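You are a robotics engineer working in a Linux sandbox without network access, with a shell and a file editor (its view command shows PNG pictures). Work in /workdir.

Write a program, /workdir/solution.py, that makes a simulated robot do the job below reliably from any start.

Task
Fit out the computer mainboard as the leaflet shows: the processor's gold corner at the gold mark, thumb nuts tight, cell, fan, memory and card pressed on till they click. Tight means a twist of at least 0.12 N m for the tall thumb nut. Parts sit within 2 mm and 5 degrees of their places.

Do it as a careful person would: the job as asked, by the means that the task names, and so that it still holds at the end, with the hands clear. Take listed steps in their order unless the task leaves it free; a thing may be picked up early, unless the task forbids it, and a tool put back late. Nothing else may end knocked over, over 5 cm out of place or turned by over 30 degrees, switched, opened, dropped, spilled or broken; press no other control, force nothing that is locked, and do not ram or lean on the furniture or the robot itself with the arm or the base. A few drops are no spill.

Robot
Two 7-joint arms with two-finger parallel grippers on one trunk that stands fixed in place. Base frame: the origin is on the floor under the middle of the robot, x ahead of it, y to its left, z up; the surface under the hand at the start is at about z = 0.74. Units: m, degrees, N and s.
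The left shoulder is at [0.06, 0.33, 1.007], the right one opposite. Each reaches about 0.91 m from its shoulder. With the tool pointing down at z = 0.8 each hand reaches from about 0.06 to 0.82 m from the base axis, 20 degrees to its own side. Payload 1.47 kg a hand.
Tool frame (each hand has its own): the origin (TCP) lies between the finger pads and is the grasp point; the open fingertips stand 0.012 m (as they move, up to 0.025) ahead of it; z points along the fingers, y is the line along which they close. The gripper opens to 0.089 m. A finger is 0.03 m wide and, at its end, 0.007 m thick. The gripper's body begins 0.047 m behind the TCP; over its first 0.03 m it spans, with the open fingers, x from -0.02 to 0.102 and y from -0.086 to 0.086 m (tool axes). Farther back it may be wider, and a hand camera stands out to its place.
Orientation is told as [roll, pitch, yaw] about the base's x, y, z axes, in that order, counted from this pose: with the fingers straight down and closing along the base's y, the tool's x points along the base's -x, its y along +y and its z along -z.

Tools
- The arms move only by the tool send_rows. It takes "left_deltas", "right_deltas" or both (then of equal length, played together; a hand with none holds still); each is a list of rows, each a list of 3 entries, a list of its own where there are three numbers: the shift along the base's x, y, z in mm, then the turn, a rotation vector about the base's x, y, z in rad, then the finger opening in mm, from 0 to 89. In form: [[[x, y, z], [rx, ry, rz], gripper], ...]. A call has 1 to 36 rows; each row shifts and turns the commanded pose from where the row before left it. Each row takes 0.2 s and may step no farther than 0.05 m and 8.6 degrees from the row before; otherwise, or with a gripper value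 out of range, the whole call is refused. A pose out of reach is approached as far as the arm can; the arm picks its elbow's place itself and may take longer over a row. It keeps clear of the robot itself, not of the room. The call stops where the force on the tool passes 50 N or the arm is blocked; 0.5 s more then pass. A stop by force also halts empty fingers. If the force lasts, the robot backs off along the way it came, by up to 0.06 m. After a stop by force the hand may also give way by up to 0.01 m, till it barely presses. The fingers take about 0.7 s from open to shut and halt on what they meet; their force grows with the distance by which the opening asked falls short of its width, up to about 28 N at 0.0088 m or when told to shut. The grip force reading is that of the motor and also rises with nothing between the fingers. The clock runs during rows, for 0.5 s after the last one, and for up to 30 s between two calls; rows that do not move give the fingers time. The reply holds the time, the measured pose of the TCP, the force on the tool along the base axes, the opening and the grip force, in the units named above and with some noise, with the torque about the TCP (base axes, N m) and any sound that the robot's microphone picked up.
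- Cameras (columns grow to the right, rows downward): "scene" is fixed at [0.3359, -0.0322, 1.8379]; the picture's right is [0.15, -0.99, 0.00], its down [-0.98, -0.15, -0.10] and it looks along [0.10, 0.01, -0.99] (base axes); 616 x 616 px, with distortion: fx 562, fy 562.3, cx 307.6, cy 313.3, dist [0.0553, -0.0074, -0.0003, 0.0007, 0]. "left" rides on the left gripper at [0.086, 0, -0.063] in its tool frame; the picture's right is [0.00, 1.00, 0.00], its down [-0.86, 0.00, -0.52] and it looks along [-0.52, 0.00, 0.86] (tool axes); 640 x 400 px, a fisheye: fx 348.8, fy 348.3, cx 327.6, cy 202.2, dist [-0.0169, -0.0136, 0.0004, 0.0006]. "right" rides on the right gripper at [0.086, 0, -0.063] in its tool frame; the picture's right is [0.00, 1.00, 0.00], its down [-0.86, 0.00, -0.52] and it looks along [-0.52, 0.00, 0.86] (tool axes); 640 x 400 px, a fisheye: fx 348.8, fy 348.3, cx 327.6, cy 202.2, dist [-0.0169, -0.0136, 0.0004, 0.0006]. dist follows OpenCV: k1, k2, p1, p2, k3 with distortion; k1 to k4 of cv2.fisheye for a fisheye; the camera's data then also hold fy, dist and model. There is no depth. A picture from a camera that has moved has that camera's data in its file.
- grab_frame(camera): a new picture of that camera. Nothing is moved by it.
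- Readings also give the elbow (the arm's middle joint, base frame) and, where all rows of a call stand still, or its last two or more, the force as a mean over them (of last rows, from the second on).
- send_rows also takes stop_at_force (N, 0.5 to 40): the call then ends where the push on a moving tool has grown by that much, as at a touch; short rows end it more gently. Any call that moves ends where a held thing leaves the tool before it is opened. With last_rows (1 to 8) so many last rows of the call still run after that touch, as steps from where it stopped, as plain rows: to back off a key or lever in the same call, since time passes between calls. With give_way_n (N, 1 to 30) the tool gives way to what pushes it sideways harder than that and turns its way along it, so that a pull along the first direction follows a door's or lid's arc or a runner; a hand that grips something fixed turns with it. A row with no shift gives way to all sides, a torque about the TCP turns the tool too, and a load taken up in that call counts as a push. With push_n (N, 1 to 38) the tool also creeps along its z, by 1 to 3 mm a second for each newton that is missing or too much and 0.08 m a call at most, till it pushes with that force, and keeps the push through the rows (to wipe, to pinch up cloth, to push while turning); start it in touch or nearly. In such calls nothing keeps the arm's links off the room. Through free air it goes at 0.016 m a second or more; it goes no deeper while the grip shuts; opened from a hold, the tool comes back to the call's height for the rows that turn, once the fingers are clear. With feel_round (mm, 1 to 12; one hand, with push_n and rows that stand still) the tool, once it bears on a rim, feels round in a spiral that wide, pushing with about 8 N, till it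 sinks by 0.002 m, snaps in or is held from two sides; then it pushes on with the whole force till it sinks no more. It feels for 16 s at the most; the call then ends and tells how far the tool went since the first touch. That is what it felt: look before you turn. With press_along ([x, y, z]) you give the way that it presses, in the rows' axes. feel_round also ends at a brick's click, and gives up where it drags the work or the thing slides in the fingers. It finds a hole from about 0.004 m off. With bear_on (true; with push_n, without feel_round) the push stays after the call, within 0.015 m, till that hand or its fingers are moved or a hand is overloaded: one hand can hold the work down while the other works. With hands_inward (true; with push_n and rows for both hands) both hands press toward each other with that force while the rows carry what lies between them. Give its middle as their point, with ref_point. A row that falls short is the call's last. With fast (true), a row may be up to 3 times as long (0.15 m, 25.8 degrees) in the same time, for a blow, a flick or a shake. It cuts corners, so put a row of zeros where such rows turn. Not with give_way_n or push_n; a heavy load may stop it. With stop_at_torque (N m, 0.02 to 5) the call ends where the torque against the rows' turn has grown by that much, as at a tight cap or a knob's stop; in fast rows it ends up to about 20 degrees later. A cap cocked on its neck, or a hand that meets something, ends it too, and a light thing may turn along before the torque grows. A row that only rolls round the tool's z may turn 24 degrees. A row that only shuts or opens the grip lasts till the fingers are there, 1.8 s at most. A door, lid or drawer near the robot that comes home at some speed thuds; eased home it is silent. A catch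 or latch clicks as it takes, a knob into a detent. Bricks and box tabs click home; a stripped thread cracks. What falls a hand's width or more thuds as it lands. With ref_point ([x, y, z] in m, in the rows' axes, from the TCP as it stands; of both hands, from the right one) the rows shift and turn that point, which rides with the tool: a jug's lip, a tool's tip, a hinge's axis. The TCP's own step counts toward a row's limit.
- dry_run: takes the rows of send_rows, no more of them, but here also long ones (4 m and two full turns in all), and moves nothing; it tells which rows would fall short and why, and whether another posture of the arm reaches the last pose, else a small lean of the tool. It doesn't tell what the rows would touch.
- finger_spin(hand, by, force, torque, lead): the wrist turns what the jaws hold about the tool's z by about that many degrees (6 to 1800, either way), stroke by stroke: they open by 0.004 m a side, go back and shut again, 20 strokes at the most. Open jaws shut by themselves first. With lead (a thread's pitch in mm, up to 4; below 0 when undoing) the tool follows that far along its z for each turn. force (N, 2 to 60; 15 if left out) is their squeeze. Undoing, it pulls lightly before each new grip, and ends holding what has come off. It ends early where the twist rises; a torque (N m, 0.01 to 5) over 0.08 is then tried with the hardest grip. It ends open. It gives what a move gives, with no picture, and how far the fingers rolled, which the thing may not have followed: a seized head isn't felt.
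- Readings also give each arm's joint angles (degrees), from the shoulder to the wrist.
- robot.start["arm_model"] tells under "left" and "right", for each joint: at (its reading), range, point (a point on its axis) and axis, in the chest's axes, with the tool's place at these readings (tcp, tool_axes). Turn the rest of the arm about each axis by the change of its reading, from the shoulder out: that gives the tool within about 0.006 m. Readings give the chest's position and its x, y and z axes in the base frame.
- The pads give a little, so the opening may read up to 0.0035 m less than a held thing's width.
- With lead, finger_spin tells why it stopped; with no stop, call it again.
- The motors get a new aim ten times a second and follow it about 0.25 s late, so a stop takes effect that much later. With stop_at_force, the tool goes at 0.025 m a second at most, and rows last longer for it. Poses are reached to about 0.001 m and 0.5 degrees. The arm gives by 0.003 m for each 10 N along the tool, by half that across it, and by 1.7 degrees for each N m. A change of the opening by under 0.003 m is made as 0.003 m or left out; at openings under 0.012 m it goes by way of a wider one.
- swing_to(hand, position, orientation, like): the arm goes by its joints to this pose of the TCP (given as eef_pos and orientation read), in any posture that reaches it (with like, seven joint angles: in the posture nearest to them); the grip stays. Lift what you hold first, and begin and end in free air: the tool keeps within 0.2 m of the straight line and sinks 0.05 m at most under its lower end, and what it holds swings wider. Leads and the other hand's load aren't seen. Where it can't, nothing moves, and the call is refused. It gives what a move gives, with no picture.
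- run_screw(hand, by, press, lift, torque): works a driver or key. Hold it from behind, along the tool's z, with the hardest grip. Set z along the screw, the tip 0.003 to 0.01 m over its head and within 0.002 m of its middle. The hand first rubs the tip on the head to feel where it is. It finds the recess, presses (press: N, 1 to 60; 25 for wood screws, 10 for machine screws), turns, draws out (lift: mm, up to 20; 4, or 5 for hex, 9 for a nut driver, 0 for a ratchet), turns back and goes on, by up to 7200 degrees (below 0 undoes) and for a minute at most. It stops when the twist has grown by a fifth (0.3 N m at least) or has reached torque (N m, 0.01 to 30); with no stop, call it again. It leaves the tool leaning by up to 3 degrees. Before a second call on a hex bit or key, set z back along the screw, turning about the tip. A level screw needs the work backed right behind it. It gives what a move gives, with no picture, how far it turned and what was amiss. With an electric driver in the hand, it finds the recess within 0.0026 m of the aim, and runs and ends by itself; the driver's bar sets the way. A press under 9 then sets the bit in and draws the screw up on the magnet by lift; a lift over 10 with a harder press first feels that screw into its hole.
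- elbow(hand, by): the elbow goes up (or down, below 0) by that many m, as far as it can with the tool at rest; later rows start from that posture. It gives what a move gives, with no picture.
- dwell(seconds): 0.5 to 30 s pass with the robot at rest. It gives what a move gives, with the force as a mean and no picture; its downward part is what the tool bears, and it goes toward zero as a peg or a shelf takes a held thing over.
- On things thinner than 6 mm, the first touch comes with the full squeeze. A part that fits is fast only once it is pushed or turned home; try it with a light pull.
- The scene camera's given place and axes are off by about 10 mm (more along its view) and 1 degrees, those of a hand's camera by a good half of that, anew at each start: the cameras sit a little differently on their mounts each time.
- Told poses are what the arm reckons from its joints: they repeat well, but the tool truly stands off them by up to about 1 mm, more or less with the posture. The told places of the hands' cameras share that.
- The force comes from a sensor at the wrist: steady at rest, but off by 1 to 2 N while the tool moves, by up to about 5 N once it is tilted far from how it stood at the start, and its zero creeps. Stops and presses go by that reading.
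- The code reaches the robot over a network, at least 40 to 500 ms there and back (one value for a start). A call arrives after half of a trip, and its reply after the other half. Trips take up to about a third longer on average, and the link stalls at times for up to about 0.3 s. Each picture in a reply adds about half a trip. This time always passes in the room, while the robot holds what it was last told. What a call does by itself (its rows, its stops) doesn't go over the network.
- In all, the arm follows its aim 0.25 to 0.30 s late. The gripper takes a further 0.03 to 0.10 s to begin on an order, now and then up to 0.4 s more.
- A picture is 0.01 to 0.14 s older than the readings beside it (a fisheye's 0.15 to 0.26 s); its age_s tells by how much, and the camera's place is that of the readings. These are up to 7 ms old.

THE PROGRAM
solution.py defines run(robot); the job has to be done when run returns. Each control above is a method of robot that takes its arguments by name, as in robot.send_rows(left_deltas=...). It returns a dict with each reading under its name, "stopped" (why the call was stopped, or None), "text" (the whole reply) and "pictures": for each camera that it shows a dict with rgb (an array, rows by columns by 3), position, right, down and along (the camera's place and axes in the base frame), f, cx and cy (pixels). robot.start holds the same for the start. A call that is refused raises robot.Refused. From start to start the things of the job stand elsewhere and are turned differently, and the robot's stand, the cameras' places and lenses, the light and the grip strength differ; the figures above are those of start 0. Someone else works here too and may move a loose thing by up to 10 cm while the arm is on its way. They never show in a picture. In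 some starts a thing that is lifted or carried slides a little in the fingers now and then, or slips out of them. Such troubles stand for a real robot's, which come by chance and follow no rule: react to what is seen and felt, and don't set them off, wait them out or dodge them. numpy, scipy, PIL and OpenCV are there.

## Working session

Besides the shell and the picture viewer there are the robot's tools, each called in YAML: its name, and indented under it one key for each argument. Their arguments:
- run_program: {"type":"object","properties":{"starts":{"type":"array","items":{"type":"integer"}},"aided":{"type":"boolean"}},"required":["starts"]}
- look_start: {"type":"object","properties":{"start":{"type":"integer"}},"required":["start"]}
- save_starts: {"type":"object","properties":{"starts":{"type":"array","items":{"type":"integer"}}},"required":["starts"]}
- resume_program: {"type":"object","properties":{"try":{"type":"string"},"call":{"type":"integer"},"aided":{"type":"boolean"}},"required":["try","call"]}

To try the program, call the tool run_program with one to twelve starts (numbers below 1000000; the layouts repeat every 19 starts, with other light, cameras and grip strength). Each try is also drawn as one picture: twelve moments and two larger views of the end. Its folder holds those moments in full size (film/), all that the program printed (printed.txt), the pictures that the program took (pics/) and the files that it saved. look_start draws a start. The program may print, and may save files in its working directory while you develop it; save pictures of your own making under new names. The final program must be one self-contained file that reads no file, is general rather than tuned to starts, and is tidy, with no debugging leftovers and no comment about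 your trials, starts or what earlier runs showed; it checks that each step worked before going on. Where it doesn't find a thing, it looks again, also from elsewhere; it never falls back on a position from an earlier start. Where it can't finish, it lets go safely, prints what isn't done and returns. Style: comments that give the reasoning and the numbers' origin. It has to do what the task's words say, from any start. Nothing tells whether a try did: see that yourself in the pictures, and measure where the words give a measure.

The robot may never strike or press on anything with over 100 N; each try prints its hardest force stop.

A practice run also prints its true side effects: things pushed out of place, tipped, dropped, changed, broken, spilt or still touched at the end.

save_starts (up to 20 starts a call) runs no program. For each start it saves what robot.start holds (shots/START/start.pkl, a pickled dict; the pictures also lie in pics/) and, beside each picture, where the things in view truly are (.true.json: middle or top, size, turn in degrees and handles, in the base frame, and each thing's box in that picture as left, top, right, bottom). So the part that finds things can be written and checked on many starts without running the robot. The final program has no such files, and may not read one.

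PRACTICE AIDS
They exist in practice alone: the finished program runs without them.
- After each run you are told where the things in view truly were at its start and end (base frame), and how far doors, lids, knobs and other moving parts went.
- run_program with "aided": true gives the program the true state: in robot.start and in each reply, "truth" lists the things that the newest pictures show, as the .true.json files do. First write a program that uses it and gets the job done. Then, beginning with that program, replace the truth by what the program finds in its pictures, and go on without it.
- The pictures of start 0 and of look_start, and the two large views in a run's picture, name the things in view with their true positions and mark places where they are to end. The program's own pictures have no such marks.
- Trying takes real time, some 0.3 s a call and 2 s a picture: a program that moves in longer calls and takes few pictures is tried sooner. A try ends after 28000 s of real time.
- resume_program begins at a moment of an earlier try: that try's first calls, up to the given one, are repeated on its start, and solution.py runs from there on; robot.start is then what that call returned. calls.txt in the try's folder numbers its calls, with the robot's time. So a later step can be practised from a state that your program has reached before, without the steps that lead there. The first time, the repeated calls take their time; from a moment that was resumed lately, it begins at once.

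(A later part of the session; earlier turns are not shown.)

```bash
cd /workdir; for r in 045_start286 045_start295; do echo == $r; sed -n '/DONE memory/,$p' runs/$r/log.txt | grep "^@\|'stop_at_force': 8}\|push_n" | grep -v "^@ load\|^@ board\|^@ nudge\|^@ seek\|PRINT\|slid?\|@ pick_up\|@ insert\|@ show\|@ press from\|@ lowered\|@ release\|@ examine" | sed 's/ q \[[^]]*\]//; s/ t=[0-9]*//; s/send_ //; s/{.*}//' | cut -c1-170; done
```

```text
== 045_start286
@ DONE memory stick
@ PLAN memory stick [ 692.7 -236.6  762.2] right g66(F w7 c0.5)   cost 6.2 to [73.  21.4  1. ] 0s 02:11:54
@ setback the memory stick lies otherwise than it seemed
@ PLAN memory stick [ 690.6 -236.2  761.3] right g44(F w7 c0.5)   cost 5.6 to [73.  21.4  1. ] 0s 02:11:59
@ hold True 6.8 of 6.8 [-0.2  0.  -0.6]
@ DROP staged 82 15 -25
@ setback staged
@ LEAN x54 -13.9 TRUE tilt 15 mid [-4.3  1.  16.4]
@ note True memory stick [ 637.4 -118.1  757.9] yaw -88.7 tilt 38.9 share 0.75 ev 169 rest 16B TRUE-mid [-0.5  0.5 -0.9] tilt 38 yaw -89.0
@ find_on_board memory stick True 68s
@ UPRIGHT x54 0.3
#203 R 23 rows [ -0.4 -10.   -0.1] 0deg g34.0  -> [639.9, -103.5, 811.0] [-0.1, 0.0, -180.0] F [-0.1, 0.1, -0.5] T [0.01, 0.01, 0.0] o34.0 0.0  (1.7s)
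@ LEAN x54 0.0 TRUE tilt 2 mid [-0.3  0.8 16.5]
@ PLAN NUDGE memory stick [ 637.4 -118.1  757.9] yaw -88.7 tilt 38.9 share 0.75 ev 169 rest 16B TRUE-mid [-0.5  0.5 -0.9] tilt 38 yaw -89.0 1s
@ PLAN NUDGE memory stick [ 637.4 -118.3  757.9] yaw -88.6 tilt 39.4 share 0.77 ev 334 rest 16B TRUE-mid [-0.5  0.7 -0.9] tilt 38 yaw -89.0 1s
@ PRY right [-1. -0.  0.]
#228 R 35 rows [  0.5 -42.   36. ] 0deg g40.0  -> [688.8, -172.9, 830.6] [-0.1, -0.1, 0.5] F [-0.6, 0.3, -0.5] T [-0.03, -0.07, 0.0] o40.3 0.1  (3.5s)
@ LEAN x54 0.0 TRUE tilt 2 mid [-0.3  0.8 16.5]
@ note True memory stick [ 629.1 -111.9  756.5] yaw -89.9 tilt 16.3 share 0.62 ev 131 rest 13B TRUE-mid [-0.1  0.6 -0.6] tilt 16 yaw -90.0
@ find_on_board memory stick True 60s
@ reconsider
@ LEAN x54 0.0 TRUE tilt 2 mid [-0.3  0.8 16.5]
@ note True memory stick [ 629.3 -111.9  756.7] yaw -89.9 tilt 16.2 share 0.65 ev 146 rest 9B TRUE-mid [-0.3  0.5 -0.8] tilt 16 yaw -90.0
@ find_on_board memory stick True 77s
@ reconsidered ['memory stick [ 629.1 -111.9  756.5] yaw -89.9 tilt 16.3 share 0.62 ev 131 rest 13B TRUE-mid [-0.1  0.6 -0.6] tilt 16 yaw -90.0']
@ PLAN memory stick [ 629.1 -116.6  772.6] right CLUTCH(M w10 c2.8)  STAGE cost 31.8 to [ -40.1 -197.8  -16.2] 3s 02:16:44
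@ hold True 6.8 of 9.9 [ 0.4  0.  -1.2]
@ put_down
@ note True memory stick [420.6   5.2 743.7] yaw -96.8 tilt 90.0 share 0.77 ev 161 rest 2 TRUE-mid [-0.5  0.6 -0.7] tilt 90 yaw -74.0
@ PLAN memory stick [420.5 -11.6 743.7] left g108(O w34 c0.0) > g50(F w7 c1.2)  cost 8.7 to [73.  21.4  1. ] 0s 02:17:24
@ hold True 34.0 of 33.5 [-0.5 -0.  -0.3]
@ hand_over
@ hold True 6.8 of 6.8 [-0.   0.   0.1]
@ setback the memory stick has slipped out of the fingers
@ note True memory stick [458.1 -52.2 743.8] yaw 30.3 tilt 90.0 share 0.78 ev 199 rest 3 TRUE-mid [-0.3 -0.6 -0.8] tilt 90 yaw -111.0
@ PLAN memory stick [445.3 -41.4 743.8] left g158(O w34 c0.0) > g72(F w7 c1.2)  cost 9.9 to [73.  21.4  1. ] 0s 02:18:02
@ hold True 34.0 of 33.5 [ 0.7  0.  -1. ]
@ hand_over
@ hold True 6.8 of 6.8 [-0.8  0.  -0.2]
@ SLID
@ pressed False [72.1 20.8  4.7] yaw 0.3 tilt 0.5
@ SLID
@ pressed True [73.  21.1  1.4] yaw -0.0 tilt 0.4
@ DONE memory stick
@ LEAN x54 0.0 TRUE tilt 1 mid [-0.3  1.3 17.8]
@ LEAN x73 0.0 TRUE tilt 0 mid [-0.3  1.3 16.8]
@ SHOVE 54 -3
@ UPRIGHT x54 3.0
#453 R 14 rows [-0.4  5.7  0.4] 0deg g20.0  -> [639.1, -79.8, 811.2] [0.1, 0.0, -180.0] F [-0.8, 0.2, -0.2] T [-0.01, -0.1, 0.02] o20.0 0.0  (1.0s)
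@ LEAN x54 -6.9 TRUE tilt 6 mid [-2.2  1.1 16.6]
@ LEAN x73 0.0 TRUE tilt 0 mid [-0.2  1.1 16.6]
@ UPRIGHT x54 0.3
#474 R 16 rows [-0.1 -6.9 -0.2] 0deg g44.0  -> [639.7, -108.3, 810.4] [0.1, 0.1, 179.9] F [-0.7, 0.4, -0.1] T [-0.03, -0.1, 0.01] o43.9 0.0  (1.2s)
@ LEAN x54 0.0 TRUE tilt 1 mid [-0.5  1.  17.5]
@ LEAN x73 0.0 TRUE tilt 0 mid [-0.5  1.  16.5]
@ SHOVE 73 4
@ UPRIGHT x73 4.0
#495 R 15 rows [ 0.6 -6.3  0.2] 0deg g20.0  -> [639.1, -119.8, 810.8] [-0.1, -0.2, 180.0] F [-0.7, 0.5, -0.3] T [-0.03, -0.08, 0.02] o20.0 0.1  (1.1s)
@ LEAN x54 0.0 TRUE tilt 1 mid [-0.6  0.5 17.5]
@ LEAN x73 8.5 TRUE tilt 9 mid [ 1.4  0.5 16.5]
@ UPRIGHT x73 0.3
#516 R 16 rows [-0.1  7.   0. ] 0deg g44.0  -> [638.9, -89.7, 809.8] [0.2, 0.1, -180.0] F [-0.6, 0.2, -0.6] T [-0.02, -0.08, 0.01] o43.9 0.0  (1.2s)
@ LEAN x54 0.0 TRUE tilt 1 mid [-0.4  0.9 17.6]
@ LEAN x73 0.0 TRUE tilt 0 mid [-0.4  0.9 17.6]
@ SHOVE 54 2.5
@ UPRIGHT x54 2.5
#537 R 12 rows [ 0.2 -5.  -0.1] 0deg g34.0  -> [639.0, -105.4, 811.3] [-0.3, 0.3, -179.6] F [-0.7, 0.9, -0.3] T [-0.04, -0.04, 0.01] o34.0 0.2  (0.9s)
@ LEAN x54 5.0 TRUE tilt 5 mid [ 0.4  1.  16.5]
@ LEAN x73 0.0 TRUE tilt 0 mid [-0.6  1.  17.5]
@ UPRIGHT x54 0.3
#558 R 14 rows [-0.9  5.8 -0.4] 0deg g20.0  -> [638.2, -83.2, 811.6] [-0.3, 0.3, 180.0] F [-0.5, 0.3, -0.4] T [-0.02, -0.07, 0.01] o20.0 0.0  (0.9s)
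@ LEAN x54 0.0 TRUE tilt 1 mid [-0.5  0.9 17.7]
@ LEAN x73 2.5 TRUE tilt 3 mid [ 0.5  0.9 16.7]
@ UPRIGHT x73 0.6
#579 R 11 rows [-0.5  4.4 -0.3] 0deg g34.0  -> [638.6, -93.9, 811.0] [0.2, -0.3, -179.6] F [-0.5, 0.3, -0.4] T [-0.03, -0.05, 0.0] o34.0 0.2  (0.7s)
@ LEAN x54 0.0 TRUE tilt 1 mid [-0.4  1.  17.6]
@ LEAN x73 0.0 TRUE tilt 2 mid [-0.4  1.  16.6]
@ SHOVE 73 -2.5
@ UPRIGHT x73 2.5
#600 R 13 rows [ 0.2  5.1 -0.7] 0deg g34.0  -> [639.9, -91.8, 810.7] [-0.4, -0.2, 180.0] F [-0.8, -0.2, -0.2] T [-0.02, -0.07, 0.01] o34.0 0.1  (0.9s)
@ LEAN x54 0.0 TRUE tilt 1 mid [-0.4  0.7 17.5]
@ LEAN x73 -6.0 TRUE tilt 6 mid [-1.4  0.7 16.5]
@ UPRIGHT x73 0.3
@ LEAN x54 0.0 TRUE tilt 1 mid [-0.4  0.8 17.5]
@ LEAN x73 -5.8 TRUE tilt 6 mid [-1.4  0.8 16.5]
@ UPRIGHT x73 0.6
#640 R 16 rows [-0.2 -6.7 -1. ] 0deg g20.0  -> [638.9, -116.0, 810.0] [-0.4, -0.2, -180.0] F [-0.7, 0.4, -0.5] T [-0.03, -0.08, 0.01] o20.0 0.1  (1.1s)
@ LEAN x54 0.0 TRUE tilt 2 mid [-1.6  0.7 16.5]
@ LEAN x73 0.0 TRUE tilt 2 mid [-0.6  0.7 16.5]
@ SHOVE 54 -6
@ UPRIGHT x54 6.0
#661 R 20 rows [-1.1  8.7  0. ] 0deg g20.0  -> [638.0, -77.2, 810.9] [-0.2, -0.3, -179.8] F [-0.2, 0.4, -0.2] T [-0.05, -0.01, 0.0] o20.0 0.1  (1.3s)
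@ LEAN x54 -11.9 TRUE tilt 12 mid [-3.6  1.  16.7]
@ LEAN x73 0.0 TRUE tilt 2 mid [-0.6  1.  16.7]
@ UPRIGHT x54 0.3
#682 R 23 rows [ -0.7 -10.1   0.5] 0deg g44.0  -> [640.3, -108.9, 808.5] [0.2, 0.0, 179.9] F [-0.5, 0.8, -0.4] T [-0.08, -0.05, 0.01] o43.9 0.1  (1.5s)
@ LEAN x54 3.0 TRUE tilt 3 mid [ 0.6  1.  16.7]
@ LEAN x73 2.8 TRUE tilt 2 mid [-0.4  1.  16.7]
@ UPRIGHT x54 0.6
#703 R 12 rows [-0.6  4.5 -0.2] 0deg g20.0  -> [638.5, -81.6, 811.1] [0.2, 0.0, 180.0] F [0.0, 0.3, -0.2] T [-0.03, 0.02, 0.0] o20.0 0.0  (1.0s)
@ UPRIGHT x73 0.6
#711 R 11 rows [-0.1  4.5  0.2] 0deg g34.0  -> [639.4, -93.9, 810.7] [0.1, 0.1, -179.6] F [0.0, 0.4, -0.3] T [-0.06, 0.01, 0.0] o34.0 0.0  (0.7s)
@ LEAN x54 0.0 TRUE tilt 2 mid [-1.4  0.8 16.5]
@ LEAN x73 0.0 TRUE tilt 1 mid [-0.4  0.8 16.5]
@ CRASH Traceback (most recent call last):
@ END left:  calls 724 747 s wall, 279 s cpu 247 MB
== 045_start295
@ DONE memory stick
@ PLAN memory stick [ 733.  -147.4  761.1] right g44(F w7 c0.5)   cost 5.8 to [73.  21.4  1. ] 0s 02:11:29
@ hold True 6.7 of 6.8 [-0.7  0.  -0.4]
@ SLID
@ pressed True [72.8 22.1  0.7] yaw -0.1 tilt 0.4
@ DONE memory stick
@ LEAN x54 -2.7 TRUE tilt 2 mid [-0.3  0.5 16.5]
@ LEAN x73 0.0 TRUE tilt 0 mid [-0.2  0.8 16.5]
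@ UPRIGHT x54 0.3
#215 R 13 rows [ 0.9 -5.2 -0.4] 0deg g44.0  -> [694.1, -17.0, 810.3] [0.1, 0.1, -174.8] F [0.1, 0.7, 0.0] T [-0.04, 0.03, 0.0] o44.0 0.5  (1.1s)
@ LEAN x54 0.0 TRUE tilt 2 mid [ 0.5  0.6 16.7]
@ LEAN x73 0.0 TRUE tilt 0 mid [-0.4  1.  16.7]
@ SHOVE 54 -3
@ UPRIGHT x54 3.0
#234 L 13 rows [-0.4  5.4 -0.1] 0deg g44.0  -> [691.3, 24.4, 809.5] [0.1, -0.4, -174.8] F [0.1, -0.5, 0.6] T [0.07, 0.02, 0.01] o44.0 0.2  (1.0s)
@ LEAN x54 -6.1 TRUE tilt 6 mid [-0.9  0.8 16.7]
@ LEAN x73 0.0 TRUE tilt 0 mid [ 0.2  0.9 16.7]
@ UPRIGHT x54 0.3
#253 R 16 rows [-0.4 -6.6 -0.3] 0deg g44.0  -> [694.6, -16.9, 810.5] [0.0, 0.0, -174.7] F [0.0, 0.3, 0.0] T [0.01, 0.03, 0.0] o44.0 0.8  (1.3s)
@ LEAN x54 0.0 TRUE tilt 2 mid [ 0.7  0.5 16.6]
@ LEAN x73 0.0 TRUE tilt 0 mid [-0.1  0.9 16.6]
@ SHOVE 73 4
@ UPRIGHT x73 4.0
#274 R 16 rows [ 0.9 -6.4 -0.3] 0deg g34.0  -> [696.8, -34.5, 811.5] [0.0, 0.3, -174.9] F [0.2, 0.7, 0.0] T [-0.01, 0.03, -0.01] o34.0 0.1  (1.2s)
@ LEAN x54 0.0 TRUE tilt 2 mid [ 0.6  0.6 16.5]
@ LEAN x73 7.9 TRUE tilt 9 mid [ 1.7  0.8 16.5]
@ UPRIGHT x73 0.3
#295 R 16 rows [-0.7  6.5 -0.2] 0deg g44.0  -> [692.0, 2.5, 810.7] [0.1, 0.0, -174.7] F [0.4, -0.1, -0.4] T [0.02, 0.04, 0.0] o44.0 0.0  (1.2s)
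@ LEAN x54 0.0 TRUE tilt 2 mid [ 0.6  0.6 16.7]
@ LEAN x73 0.0 TRUE tilt 1 mid [-0.4 -0.1 16.7]
@ SHOVE 54 2.5
@ UPRIGHT x54 2.5
#316 R 13 rows [ 0.5 -5.1  0.1] 0deg g44.0  -> [693.9, -18.8, 809.9] [-0.1, -0.2, -175.2] F [0.2, 0.4, -0.2] T [0.02, 0.07, 0.01] o44.0 0.0  (0.9s)
@ LEAN x54 4.4 TRUE tilt 5 mid [ 1.6  0.7 16.5]
@ LEAN x73 0.0 TRUE tilt 1 mid [-0.4  0.2 16.5]
@ UPRIGHT x54 0.3
@ LEAN x54 4.4 TRUE tilt 5 mid [ 0.9  0.7 16.6]
@ LEAN x73 0.0 TRUE tilt 0 mid [-0.   1.  16.6]
@ UPRIGHT x54 0.6
@ LEAN x54 4.7 TRUE tilt 5 mid [ 1.   0.7 16.6]
@ LEAN x73 0.0 TRUE tilt 2 mid [ 1.1  1.  16.6]
@ UPRIGHT x54 0.9
#365 L 16 rows [-1.   6.5  0. ] 0deg g44.0  -> [690.3, 23.0, 810.1] [-0.1, 0.0, -174.6] F [-0.4, -0.1, 1.0] T [0.01, -0.07, 0.0] o44.0 0.2  (1.3s)
@ LEAN x54 -3.8 TRUE tilt 3 mid [-0.9  0.9 16.5]
@ LEAN x73 0.0 TRUE tilt 2 mid [ 1.2  1.  16.5]
@ UPRIGHT x54 1.2
#384 R 14 rows [-0.1 -5.8 -0.2] 0deg g44.0  -> [694.3, -17.4, 810.4] [-0.2, 0.1, -174.4] F [0.2, 0.4, -0.5] T [-0.03, 0.03, -0.01] o44.0 0.2  (1.1s)
@ LEAN x54 3.0 TRUE tilt 3 mid [ 0.5  0.5 16.7]
@ LEAN x73 0.0 TRUE tilt 2 mid [ 0.6  0.8 16.7]
@ SHOVE 73 -2.5
@ UPRIGHT x73 2.5
#405 R 15 rows [-0.8  6.2  0.3] 0deg g34.0  -> [692.3, -0.3, 811.2] [0.0, -0.5, -174.9] F [0.5, 0.3, -0.3] T [-0.03, 0.06, 0.0] o34.0 0.0  (1.2s)
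@ LEAN x54 2.8 TRUE tilt 3 mid [ 0.6  0.6 16.6]
@ LEAN x73 -5.9 TRUE tilt 5 mid [-1.4  0.  16.6]
@ UPRIGHT x54 0.3
@ UPRIGHT x73 0.3
@ LEAN x54 2.5 TRUE tilt 3 mid [ 0.6  0.6 16.6]
@ LEAN x73 -6.1 TRUE tilt 5 mid [-1.4  0.  16.6]
@ UPRIGHT x54 0.6
@ UPRIGHT x73 0.6
@ LEAN x54 2.7 TRUE tilt 3 mid [ 0.6  0.6 16.6]
@ LEAN x73 -5.6 TRUE tilt 5 mid [-1.4  0.  16.6]
@ UPRIGHT x54 0.9
@ UPRIGHT x73 0.9
@ LEAN x54 3.2 TRUE tilt 3 mid [ 0.6  0.6 16.6]
@ LEAN x73 -4.9 TRUE tilt 5 mid [-1.4  0.  16.6]
@ UPRIGHT x54 1.2
@ UPRIGHT x73 1.2
@ LEAN x54 2.6 TRUE tilt 3 mid [ 0.6  0.6 16.6]
@ LEAN x73 -5.0 TRUE tilt 5 mid [-1.4  0.  16.6]
@ SHOVE 54 -6
@ UPRIGHT x54 6.0
@ LEAN x54 2.6 TRUE tilt 3 mid [ 0.9  0.8 16.5]
@ LEAN x73 -4.6 TRUE tilt 4 mid [-1.   0.2 16.5]
@ UPRIGHT x54 0.3
@ UPRIGHT x73 0.3
@ LEAN x54 2.6 TRUE tilt 3 mid [ 0.9  0.8 16.5]
@ LEAN x73 -4.1 TRUE tilt 4 mid [-1.   0.2 16.5]
@ UPRIGHT x54 0.6
@ UPRIGHT x73 0.6
@ LEAN x54 2.8 TRUE tilt 3 mid [ 0.9  0.8 16.5]
@ LEAN x73 -2.5 TRUE tilt 4 mid [-1.   0.2 16.5]
@ UPRIGHT x54 0.9
@ UPRIGHT x73 0.9
#501 R 12 rows [ 0.8 -4.5 -0. ] 0deg g34.0  -> [696.2, -30.9, 811.1] [-0.1, 0.1, -174.8] F [0.5, 0.1, -0.4] T [0.01, 0.07, -0.02] o34.0 0.1  (1.0s)
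@ LEAN x54 0.0 TRUE tilt 1 mid [-0.4  0.6 16.7]
@ LEAN x73 0.0 TRUE tilt 2 mid [ 0.7  0.8 16.7]
@ SHOVE 73 2
@ UPRIGHT x73 2.0
#522 R 11 rows [ 1.  -4.3 -0.3] 0deg g34.0  -> [696.1, -32.0, 811.4] [-0.4, -0.1, -175.0] F [0.5, 0.2, -0.5] T [-0.01, 0.07, 0.0] o34.0 0.0  (0.9s)
@ LEAN x54 0.0 TRUE tilt 1 mid [-0.3  0.9 16.6]
@ LEAN x73 4.6 TRUE tilt 5 mid [ 0.8  1.1 16.6]
@ UPRIGHT x73 0.3
#543 R 13 rows [-0.4  5.3 -0.4] 0deg g34.0  -> [693.2, -2.6, 811.3] [0.0, 0.0, -174.7] F [0.3, 0.1, -0.4] T [0.01, 0.02, -0.02] o34.0 0.1  (1.1s)
@ LEAN x54 0.0 TRUE tilt 1 mid [-0.5  0.5 16.7]
@ LEAN x73 0.0 TRUE tilt 1 mid [-0.5 -0.2 16.7]
@ END left:  calls 558 360 s wall, 39 s cpu 211 MB
```

```bash
cd /workdir && ls src && grep -n "beyond\|def set_upright\|def straighten_sticks\|def leaning_sticks" src/*.py
```

```text
00_about.py
10_geometry.py
20_vision.py
30_models.py
40_arm.py
45_calibrate.py
50_search.py
60_grips.py
70_plan.py
80_job.py
src/10_geometry.py:116:    separating axes. It is negative where they overlap, and is not worked out beyond far."""
src/20_vision.py:304:    across, core, inside, outside, beyond = (view.sample(moved + k * reach * normal, blur)
src/20_vision.py:309:    # ground beyond it.
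src/20_vision.py:313:                     for a, b in ((core, ground), (beyond, outside)))
src/60_grips.py:25:    """The tool's pose in a part's frame. The jaws come in open by the play beyond the part's
src/80_job.py:667:    def leaning_sticks(self):
src/80_job.py:675:    def set_upright(self, pose, beyond):
src/80_job.py:676:        """Pushes a leaning stick's top back over its slot, and so far beyond, with the pad of one finger."""
src/80_job.py:696:            arm.steer(tool(-beyond * side), pace=0.5, stop_at_force=8)
src/80_job.py:700:    def straighten_sticks(self):
src/80_job.py:703:        for beyond in 0.3, 0.6, 0.9, 1.2:
src/80_job.py:708:                    self.set_upright(pose, beyond)
```

```bash
cd /workdir && sed -n 640,800p src/80_job.py
```

```text
        x, y, _ = place_of(self.scene.board @ home)
        for look in arm.look, lambda: self.look_down(arm, x - 30, y, 960):
            with contextlib.suppress(Setback):
                view = look()
                self.sight_board(arm, view)
                wanted = self.scene.board @ home
                pose, agreement = refine(kind.shape, [view], wanted, [1.5, 1.5, 1, 1, 1, 2])
                distance, angle = apart(kind.aligned(pose, wanted), wanted)
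                # A processor that rides on its socket's rim also fits fairly well, but better when tilted.
                tilts = [turn(z=side) @ shift(1.5, 0, 1.2) @ turn(y=-4) @ turn(z=-side) for side in ALL_ROUND]
                riding = max((refine(kind.shape, [view], wanted @ tilt, [1.5, 1.5, 1, 4, 4, 2])[1]
                              for tilt in tilts if kind is PROCESSOR), default=0)
                if agreement > max(0.4, riding - 0.05) and distance < 2 and angle < 5:
                    return True
        return False

    def secure(self, arm, kind, home):
        """Does what is left to do to a part that has been let go in its seat, and tells whether it
        is fast there. A click or the twist tells that; otherwise a picture has to."""
        if kind is CELL:
            return self.press_cell(arm, home)
        for _ in range(3 if kind is NUT else 0):
            with contextlib.suppress(Setback):
                if self.tighten(home):
                    return True
        return bool(SEATS[kind].push) or self.shows_at_home(arm, kind, home)

    def leaning_sticks(self):
        """The poses on the board of the fitted sticks that lean, unless a loose part is wedged against them."""
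        def wedged(pose):
            stick = solids(self.scene.board @ pose, STICK.shape.boxes)
            return any(gaps(stick, thing.solids).min() < 3 for thing in self.scene.things if thing.kind in SEATS)

        return [pose for kind, pose in self.scene.mounted if kind is STICK and tilt_of(pose) > 1 and not wedged(pose)]

    def set_upright(self, pose, beyond):
        """Pushes a leaning stick's top back over its slot, and so far beyond, with the pad of one finger."""
        home, side = shift(*place_of(pose)), np.sign(pose[0, 2])
        clear = 33.5 * pose[0, 2] + 2.5 * side
        pads = [grip for opening in (20, 34, 44) for grip in
                pinches(shift(side * (3.4 - opening / 2), 0, 29), ALONG_Y, LEANS[:4], opening, 4.5, play=0)]
        ways = choices(self.arms, STICK, [self.scene.board @ home @ shift(x=clear)],
                       [grip for grip in pads if grip.use == FIT], self.scene.solids())
        if not ways:
            return
        arm, grip = min(ways, key=lambda way: ways[way][0])

        def tool(x, z=0):
            return self.scene.board @ home @ shift(x, 0, z) @ grip.pose

        self.park(arm.partner)
        arm.jaws = grip.open
        self.travel(arm, tool(clear, 30))
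        self.sight_board(arm, arm.look())
        arm.steer(tool(clear, 10))
        if not arm.steer(tool(clear), pace=1.5, stop_at_force=3):
            arm.steer(tool(-beyond * side), pace=0.5, stop_at_force=8)
            arm.steer(tool(2 * side))
        arm.move(shift(z=HOVER) @ arm.pose)

    def straighten_sticks(self):
        """A stick stays askew in its slot once something has brushed it, as the finger does that
        comes down beside it with the other stick. It may spring back a little from each push."""
        for beyond in 0.3, 0.6, 0.9, 1.2:
            if not self.leaning_sticks():
                return
            for pose in self.leaning_sticks():
                with contextlib.suppress(Setback):
                    self.set_upright(pose, beyond)
            self.look_over_board()

    def mount(self, kind, home):
        self.scene.mounted.append((kind, home))
        self.free[kind] = [free for free in self.free[kind] if norm(free - home[:2, 3]) > 3]

    def fallen_in(self, kind):
        """Whether a part that needs no push from the hand has fallen into its seat, and is now fast there."""
        seat, arm = SEATS[kind], self.arms[0]
        for thing, place in itertools.product(self.scene.loose(kind), [] if seat.push else self.free[kind]):
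            home = shift(*place, seat.home)
            pose = kind.aligned(inv(self.scene.board) @ thing.pose, home)
            if norm(pose[:2, 3] - place) < 2.5 and pose[2, 3] < seat.release + 2.5 and apart(pose, home)[1] < 8:
                self.look_down(arm, *thing.middle[:2] - (30, 0), 950)
                self.scene.things.remove(thing)
                if self.secure(arm, kind, home):
                    self.mount(kind, home)
                    return True
                self.scene.things.append(thing)
        return False

    def attempt(self, kind):
        """Fits one more part of this kind and says so, or, if none lies well for that, shifts one."""
        thing, plan = self.choose(kind)
        if not plan:
            self.nudge(thing)
            return False
        self.pick_up(thing, plan)
        arm, place = plan.arm, inv(self.scene.board) @ plan.goal
        if plan.handover:
            self.hand_over(arm, *plan.handover)
            arm = arm.partner
        if not plan.final:
            self.put_down(arm, plan.goal)
            return False
        self.insert(arm, place)
        home = shift(z=SEATS[kind].home - place[2, 3]) @ place
        if not self.secure(arm, kind, home):
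            self.lost.append(Thing(kind, self.scene.board @ home))
            raise Setback(f'the {kind.name} has not stayed in its place')
        self.mount(kind, home)
        return True

    def free_hands(self):
        """Draws the hands apart, and lays down what they hold."""
        if apart(*(arm.pose for arm in self.arms))[0] < 150:
            for arm in sorted(self.arms, key=lambda arm: bool(arm.load)):
                arm.move(arm.pose @ shift(z=-60), pace=15)
        for arm in self.arms:
            if arm.load:
                self.put_down(arm, resting_place(self.scene, arm))

    def fit(self, kind):
        """Fits one more part of this kind, whatever goes wrong on the way."""
        for attempt in range(ATTEMPTS):
            try:
                self.free_hands()
                while self.lost:
                    self.seek(self.lost.pop())
                self.straighten_sticks()
                if attempt % 6 == 4:
                    self.reconsider(kind)
                if self.fallen_in(kind) or self.attempt(kind):
                    return
            except Setback as setback:
                print(f'{setback}; trying again')
                if isinstance(setback, Slipped):
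                    self.lost.append(setback.thing)
        raise Unfinished(f'the {kind.name} could not be fitted')

    def work(self):
        for arm in reversed(self.arms):
            self.calibrate(arm)
        self.survey(SURVEY)
        for mat in self.scene.loose(CLIP_MAT):  # its outline is the same from both ends; the sticks tell them apart
            if sum(apply(inv(mat.pose), stick.middle)[0] for stick in self.scene.loose(STICK)) < 0:
                mat.pose = mat.pose @ turn(z=180)
        for kind in SEATS:
            self.board_views = self.look_over_board()
            while self.free[kind]:
                self.fit(kind)
        self.look_over_board()
        self.straighten_sticks()
        if self.leaning_sticks():
            print('Not done: a memory stick still leans in its slot')

    def withdraw(self):
        for arm in 2 * self.arms:  # twice, as one arm may bar the other's way
            with contextlib.suppress(Setback):
                self.free_hands()
                self.park(arm)
```

```bash
cd /workdir && sed -i 's/for beyond in 0.3, 0.6, 0.9, 1.2:/for beyond in 0.3, 0.4, 0.5, 0.6:/' src/80_job.py && python3 build.py solution.py && cp solution.py sol_046.py && rm -rf src_046 && cp -r src src_046 && python3 -c "import solution; print('ok')" && wc -l solution.py && grep -n "open(\|pickle\|truth\|import " solution.py | head -30
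```

```text
unused: []
longest line 120 lines 2417 over 120: 0
ok
2417 solution.py
11:import contextlib
12:import copy
13:import functools
14:import itertools
15:import re
17:import cv2
18:import numpy as np
19:from numpy.linalg import inv, norm
20:from scipy.optimize import least_squares
21:from scipy.spatial.transform import Rotation
```

run_program:
  starts: [304,307,312,314]

```text
start 304: the program ran to its end; ended at 2046 s after 1084 calls; force stops 0; side effects: none; picture: runs/046_start304/film.png
truly, at the start (base frame, m): computer mainboard middle [0.629, 0.021, 0.761], turned -88.0 degrees; processor middle [0.56, 0.205, 0.753], turned -90.0 degrees; finned heat sink middle [0.524, -0.182, 0.759], turned 176.0 degrees; nylon spacer middle [0.718, 0.228, 0.75], turned -31.0 degrees; nylon spacer middle [0.618, 0.328, 0.75], turned 126.0 degrees; nylon spacer middle [0.388, 0.355, 0.746], turned 30.0 degrees; nylon spacer middle [0.423, 0.043, 0.746], turned 33.0 degrees; coin cell middle [0.56, 0.29, 0.753], turned -90.0 degrees; tall thumb nut middle [0.711, 0.417, 0.747], turned -5.0 degrees; tall thumb nut middle [0.666, 0.306, 0.752], turned -138.0 degrees; tall thumb nut middle [0.664, 0.257, 0.752], turned -75.0 degrees; tall thumb nut middle [0.77, 0.211, 0.747], turned -8.0 degrees; square fan middle [0.394, -0.282, 0.747], turned 132.0 degrees; memory stick middle [0.679, -0.189, 0.761], turned -83.0 degrees; memory stick middle [0.684, -0.231, 0.761], turned -83.0 degrees; network card middle [0.636, -0.314, 0.752], turned -105.0 degrees
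truly, at the end (base frame, m): computer mainboard middle [0.628, 0.021, 0.761], turned -88.0 degrees; processor middle [0.659, 0.041, 0.762], turned -88.0 degrees; finned heat sink middle [0.66, 0.04, 0.783], turned 92.0 degrees; nylon spacer middle [0.62, 0.076, 0.762], turned -113.0 degrees; nylon spacer middle [0.624, 0.002, 0.762], turned -151.0 degrees; nylon spacer middle [0.699, 0.005, 0.762], turned 71.0 degrees; coin cell middle [0.584, 0.078, 0.759], turned 74.0 degrees; tall thumb nut middle [0.696, 0.079, 0.793], turned 80.0 degrees; tall thumb nut middle [0.621, 0.076, 0.793], turned 127.0 degrees; tall thumb nut middle [0.623, 0.001, 0.793], turned -171.0 degrees; tall thumb nut middle [0.698, 0.004, 0.793], turned 23.0 degrees; square fan middle [0.66, 0.04, 0.805], turned -178.0 degrees; memory stick middle [0.652, -0.032, 0.774], turned -88.0 degrees; memory stick middle [0.653, -0.051, 0.774], turned -88.0 degrees; network card middle [0.556, 0.048, 0.789], turned -88.0 degrees; peg rest middle [0.628, 0.26, 0.748], turned -90.0 degrees
the thumb nut has slipped out of the fingers; trying again
the thumb nut has slipped out of the fingers; trying again
the thumb nut has slipped out of the fingers; trying again

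start 307: the program ran to its end; ended at 1964 s after 1050 calls; force stops 0; side effects: none; picture: runs/046_start307/film.png
truly, at the start (base frame, m): computer mainboard middle [0.637, 0.009, 0.761], turned -92.0 degrees; processor middle [0.56, 0.205, 0.753], turned -90.0 degrees; finned heat sink middle [0.452, -0.088, 0.759], turned -1.0 degrees; nylon spacer middle [0.437, 0.091, 0.746], turned -61.0 degrees; nylon spacer middle [0.552, 0.389, 0.746], turned -154.0 degrees; nylon spacer middle [0.629, 0.452, 0.746], turned -28.0 degrees; nylon spacer middle [0.449, 0.347, 0.746], turned -154.0 degrees; coin cell middle [0.56, 0.29, 0.753], turned -90.0 degrees; tall thumb nut middle [0.735, 0.396, 0.747], turned -118.0 degrees; tall thumb nut middle [0.794, 0.264, 0.747], turned -84.0 degrees; tall thumb nut middle [0.76, 0.195, 0.747], turned 57.0 degrees; tall thumb nut middle [0.706, 0.156, 0.75], turned -155.0 degrees; square fan middle [0.403, -0.222, 0.747], turned 63.0 degrees; memory stick middle [0.642, -0.188, 0.761], turned -80.0 degrees; memory stick middle [0.649, -0.229, 0.761], turned -80.0 degrees; network card middle [0.632, -0.369, 0.751], turned -35.0 degrees
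truly, at the end (base frame, m): computer mainboard middle [0.636, 0.009, 0.761], turned -92.0 degrees; finned heat sink middle [0.668, 0.026, 0.783], turned -92.0 degrees; nylon spacer middle [0.63, -0.01, 0.762], turned 151.0 degrees; nylon spacer middle [0.633, 0.065, 0.762], turned 16.0 degrees; nylon spacer middle [0.705, -0.013, 0.762], turned -89.0 degrees; coin cell middle [0.596, 0.069, 0.759], turned -180.0 degrees; tall thumb nut middle [0.633, 0.065, 0.793], turned 125.0 degrees; tall thumb nut middle [0.705, -0.013, 0.793], turned -160.0 degrees; tall thumb nut middle [0.63, -0.01, 0.793], turned -160.0 degrees; tall thumb nut middle [0.707, 0.062, 0.793], turned -73.0 degrees; square fan middle [0.668, 0.026, 0.805], turned -2.0 degrees; memory stick middle [0.656, -0.046, 0.774], turned -92.0 degrees; memory stick middle [0.655, -0.065, 0.774], turned -92.0 degrees; network card middle [0.566, 0.042, 0.789], turned -92.0 degrees; peg rest middle [0.628, 0.26, 0.748], turned -90.0 degrees; card rest middle [0.654, -0.261, 0.746], turned -80.0 degrees
the thumb nut lies otherwise than it seemed; trying again

start 312: the program ran to its end; ended at 1890 s after 1096 calls; force stops 0; side effects: none; picture: runs/046_start312/film.png
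truly, at the start (base frame, m): computer mainboard middle [0.645, 0.071, 0.761], turned -86.0 degrees; processor middle [0.552, 0.291, 0.753], turned -102.0 degrees; finned heat sink middle [0.338, -0.118, 0.759], turned 112.0 degrees; nylon spacer middle [0.44, 0.133, 0.746], turned 163.0 degrees; nylon spacer middle [0.688, 0.301, 0.75], turned -132.0 degrees; nylon spacer middle [0.808, 0.375, 0.746], turned -93.0 degrees; nylon spacer middle [0.505, 0.123, 0.746], turned -69.0 degrees; coin cell middle [0.569, 0.374, 0.753], turned -102.0 degrees; tall thumb nut middle [0.683, 0.44, 0.75], turned 72.0 degrees; tall thumb nut middle [0.672, 0.335, 0.752], turned -107.0 degrees; tall thumb nut middle [0.633, 0.307, 0.755], turned -11.0 degrees; tall thumb nut middle [0.701, 0.256, 0.752], turned -107.0 degrees; square fan middle [0.5, -0.204, 0.747], turned -52.0 degrees; memory stick middle [0.65, -0.134, 0.761], turned -84.0 degrees; memory stick middle [0.654, -0.175, 0.761], turned -84.0 degrees; network card middle [0.635, -0.299, 0.748], turned -167.0 degrees
truly, at the end (base frame, m): computer mainboard middle [0.645, 0.071, 0.761], turned -86.0 degrees; finned heat sink middle [0.676, 0.092, 0.783], turned 94.0 degrees; nylon spacer middle [0.641, 0.052, 0.762], turned 112.0 degrees; nylon spacer middle [0.635, 0.126, 0.762], turned -172.0 degrees; nylon spacer middle [0.715, 0.056, 0.762], turned -99.0 degrees; coin cell middle [0.599, 0.126, 0.759], turned 101.0 degrees; tall thumb nut middle [0.64, 0.051, 0.793], turned -93.0 degrees; tall thumb nut middle [0.636, 0.126, 0.793], turned 35.0 degrees; tall thumb nut middle [0.71, 0.131, 0.793], turned 25.0 degrees; tall thumb nut middle [0.715, 0.056, 0.793], turned -69.0 degrees; square fan middle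 [0.676, 0.092, 0.805], turned 94.0 degrees; memory stick middle [0.67, 0.019, 0.774], turned -86.0 degrees; memory stick middle [0.671, -0.001, 0.774], turned -86.0 degrees; network card middle [0.571, 0.096, 0.789], turned -87.0 degrees; peg rest middle [0.63, 0.331, 0.748], turned -102.0 degrees; card rest middle [0.658, -0.208, 0.746], turned -84.0 degrees
the thumb nut lies otherwise than it seemed; trying again

start 314: the program ran to its end; ended at 2050 s after 1030 calls; force stops 0; side effects: none; picture: runs/046_start314/film.png
truly, at the start (base frame, m): computer mainboard middle [0.666, 0.054, 0.761], turned -85.0 degrees; processor middle [0.51, 0.248, 0.753], turned -85.0 degrees; finned heat sink middle [0.563, -0.178, 0.759], turned -101.0 degrees; nylon spacer middle [0.654, 0.253, 0.75], turned -141.0 degrees; nylon spacer middle [0.477, 0.385, 0.75], turned -132.0 degrees; nylon spacer middle [0.52, 0.154, 0.746], turned 99.0 degrees; nylon spacer middle [0.763, 0.381, 0.746], turned -70.0 degrees; coin cell middle [0.503, 0.332, 0.753], turned -85.0 degrees; tall thumb nut middle [0.819, 0.35, 0.748], turned 65.0 degrees; tall thumb nut middle [0.643, 0.366, 0.752], turned -8.0 degrees; tall thumb nut middle [0.691, 0.299, 0.749], turned -135.0 degrees; tall thumb nut middle [0.68, 0.22, 0.75], turned -71.0 degrees; square fan middle [0.504, -0.347, 0.747], turned -127.0 degrees; memory stick middle [0.733, -0.106, 0.761], turned -90.0 degrees; memory stick middle [0.733, -0.148, 0.761], turned -90.0 degrees; network card middle [0.766, -0.262, 0.752], turned -118.0 degrees
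truly, at the end (base frame, m): computer mainboard middle [0.665, 0.054, 0.761], turned -85.0 degrees; finned heat sink middle [0.696, 0.075, 0.783], turned -85.0 degrees; nylon spacer middle [0.737, 0.041, 0.762], turned -62.0 degrees; nylon spacer middle [0.73, 0.116, 0.762], turned 70.0 degrees; nylon spacer middle [0.661, 0.034, 0.762], turned 116.0 degrees; nylon spacer middle [0.655, 0.109, 0.762], turned -170.0 degrees; coin cell middle [0.618, 0.108, 0.759], turned -168.0 degrees; tall thumb nut middle [0.73, 0.116, 0.793], turned 27.0 degrees; tall thumb nut middle [0.736, 0.041, 0.793], turned 133.0 degrees; tall thumb nut middle [0.662, 0.034, 0.793], turned -169.0 degrees; tall thumb nut middle [0.655, 0.109, 0.793], turned 52.0 degrees; square fan middle [0.696, 0.075, 0.805], turned -85.0 degrees; memory stick middle [0.694, -0.017, 0.774], turned -85.0 degrees; memory stick middle [0.692, 0.003, 0.774], turned -85.0 degrees; network card middle [0.591, 0.077, 0.789], turned -85.0 degrees; peg rest middle [0.573, 0.309, 0.748], turned -85.0 degrees
the heat sink lies otherwise than it seemed; trying again
```

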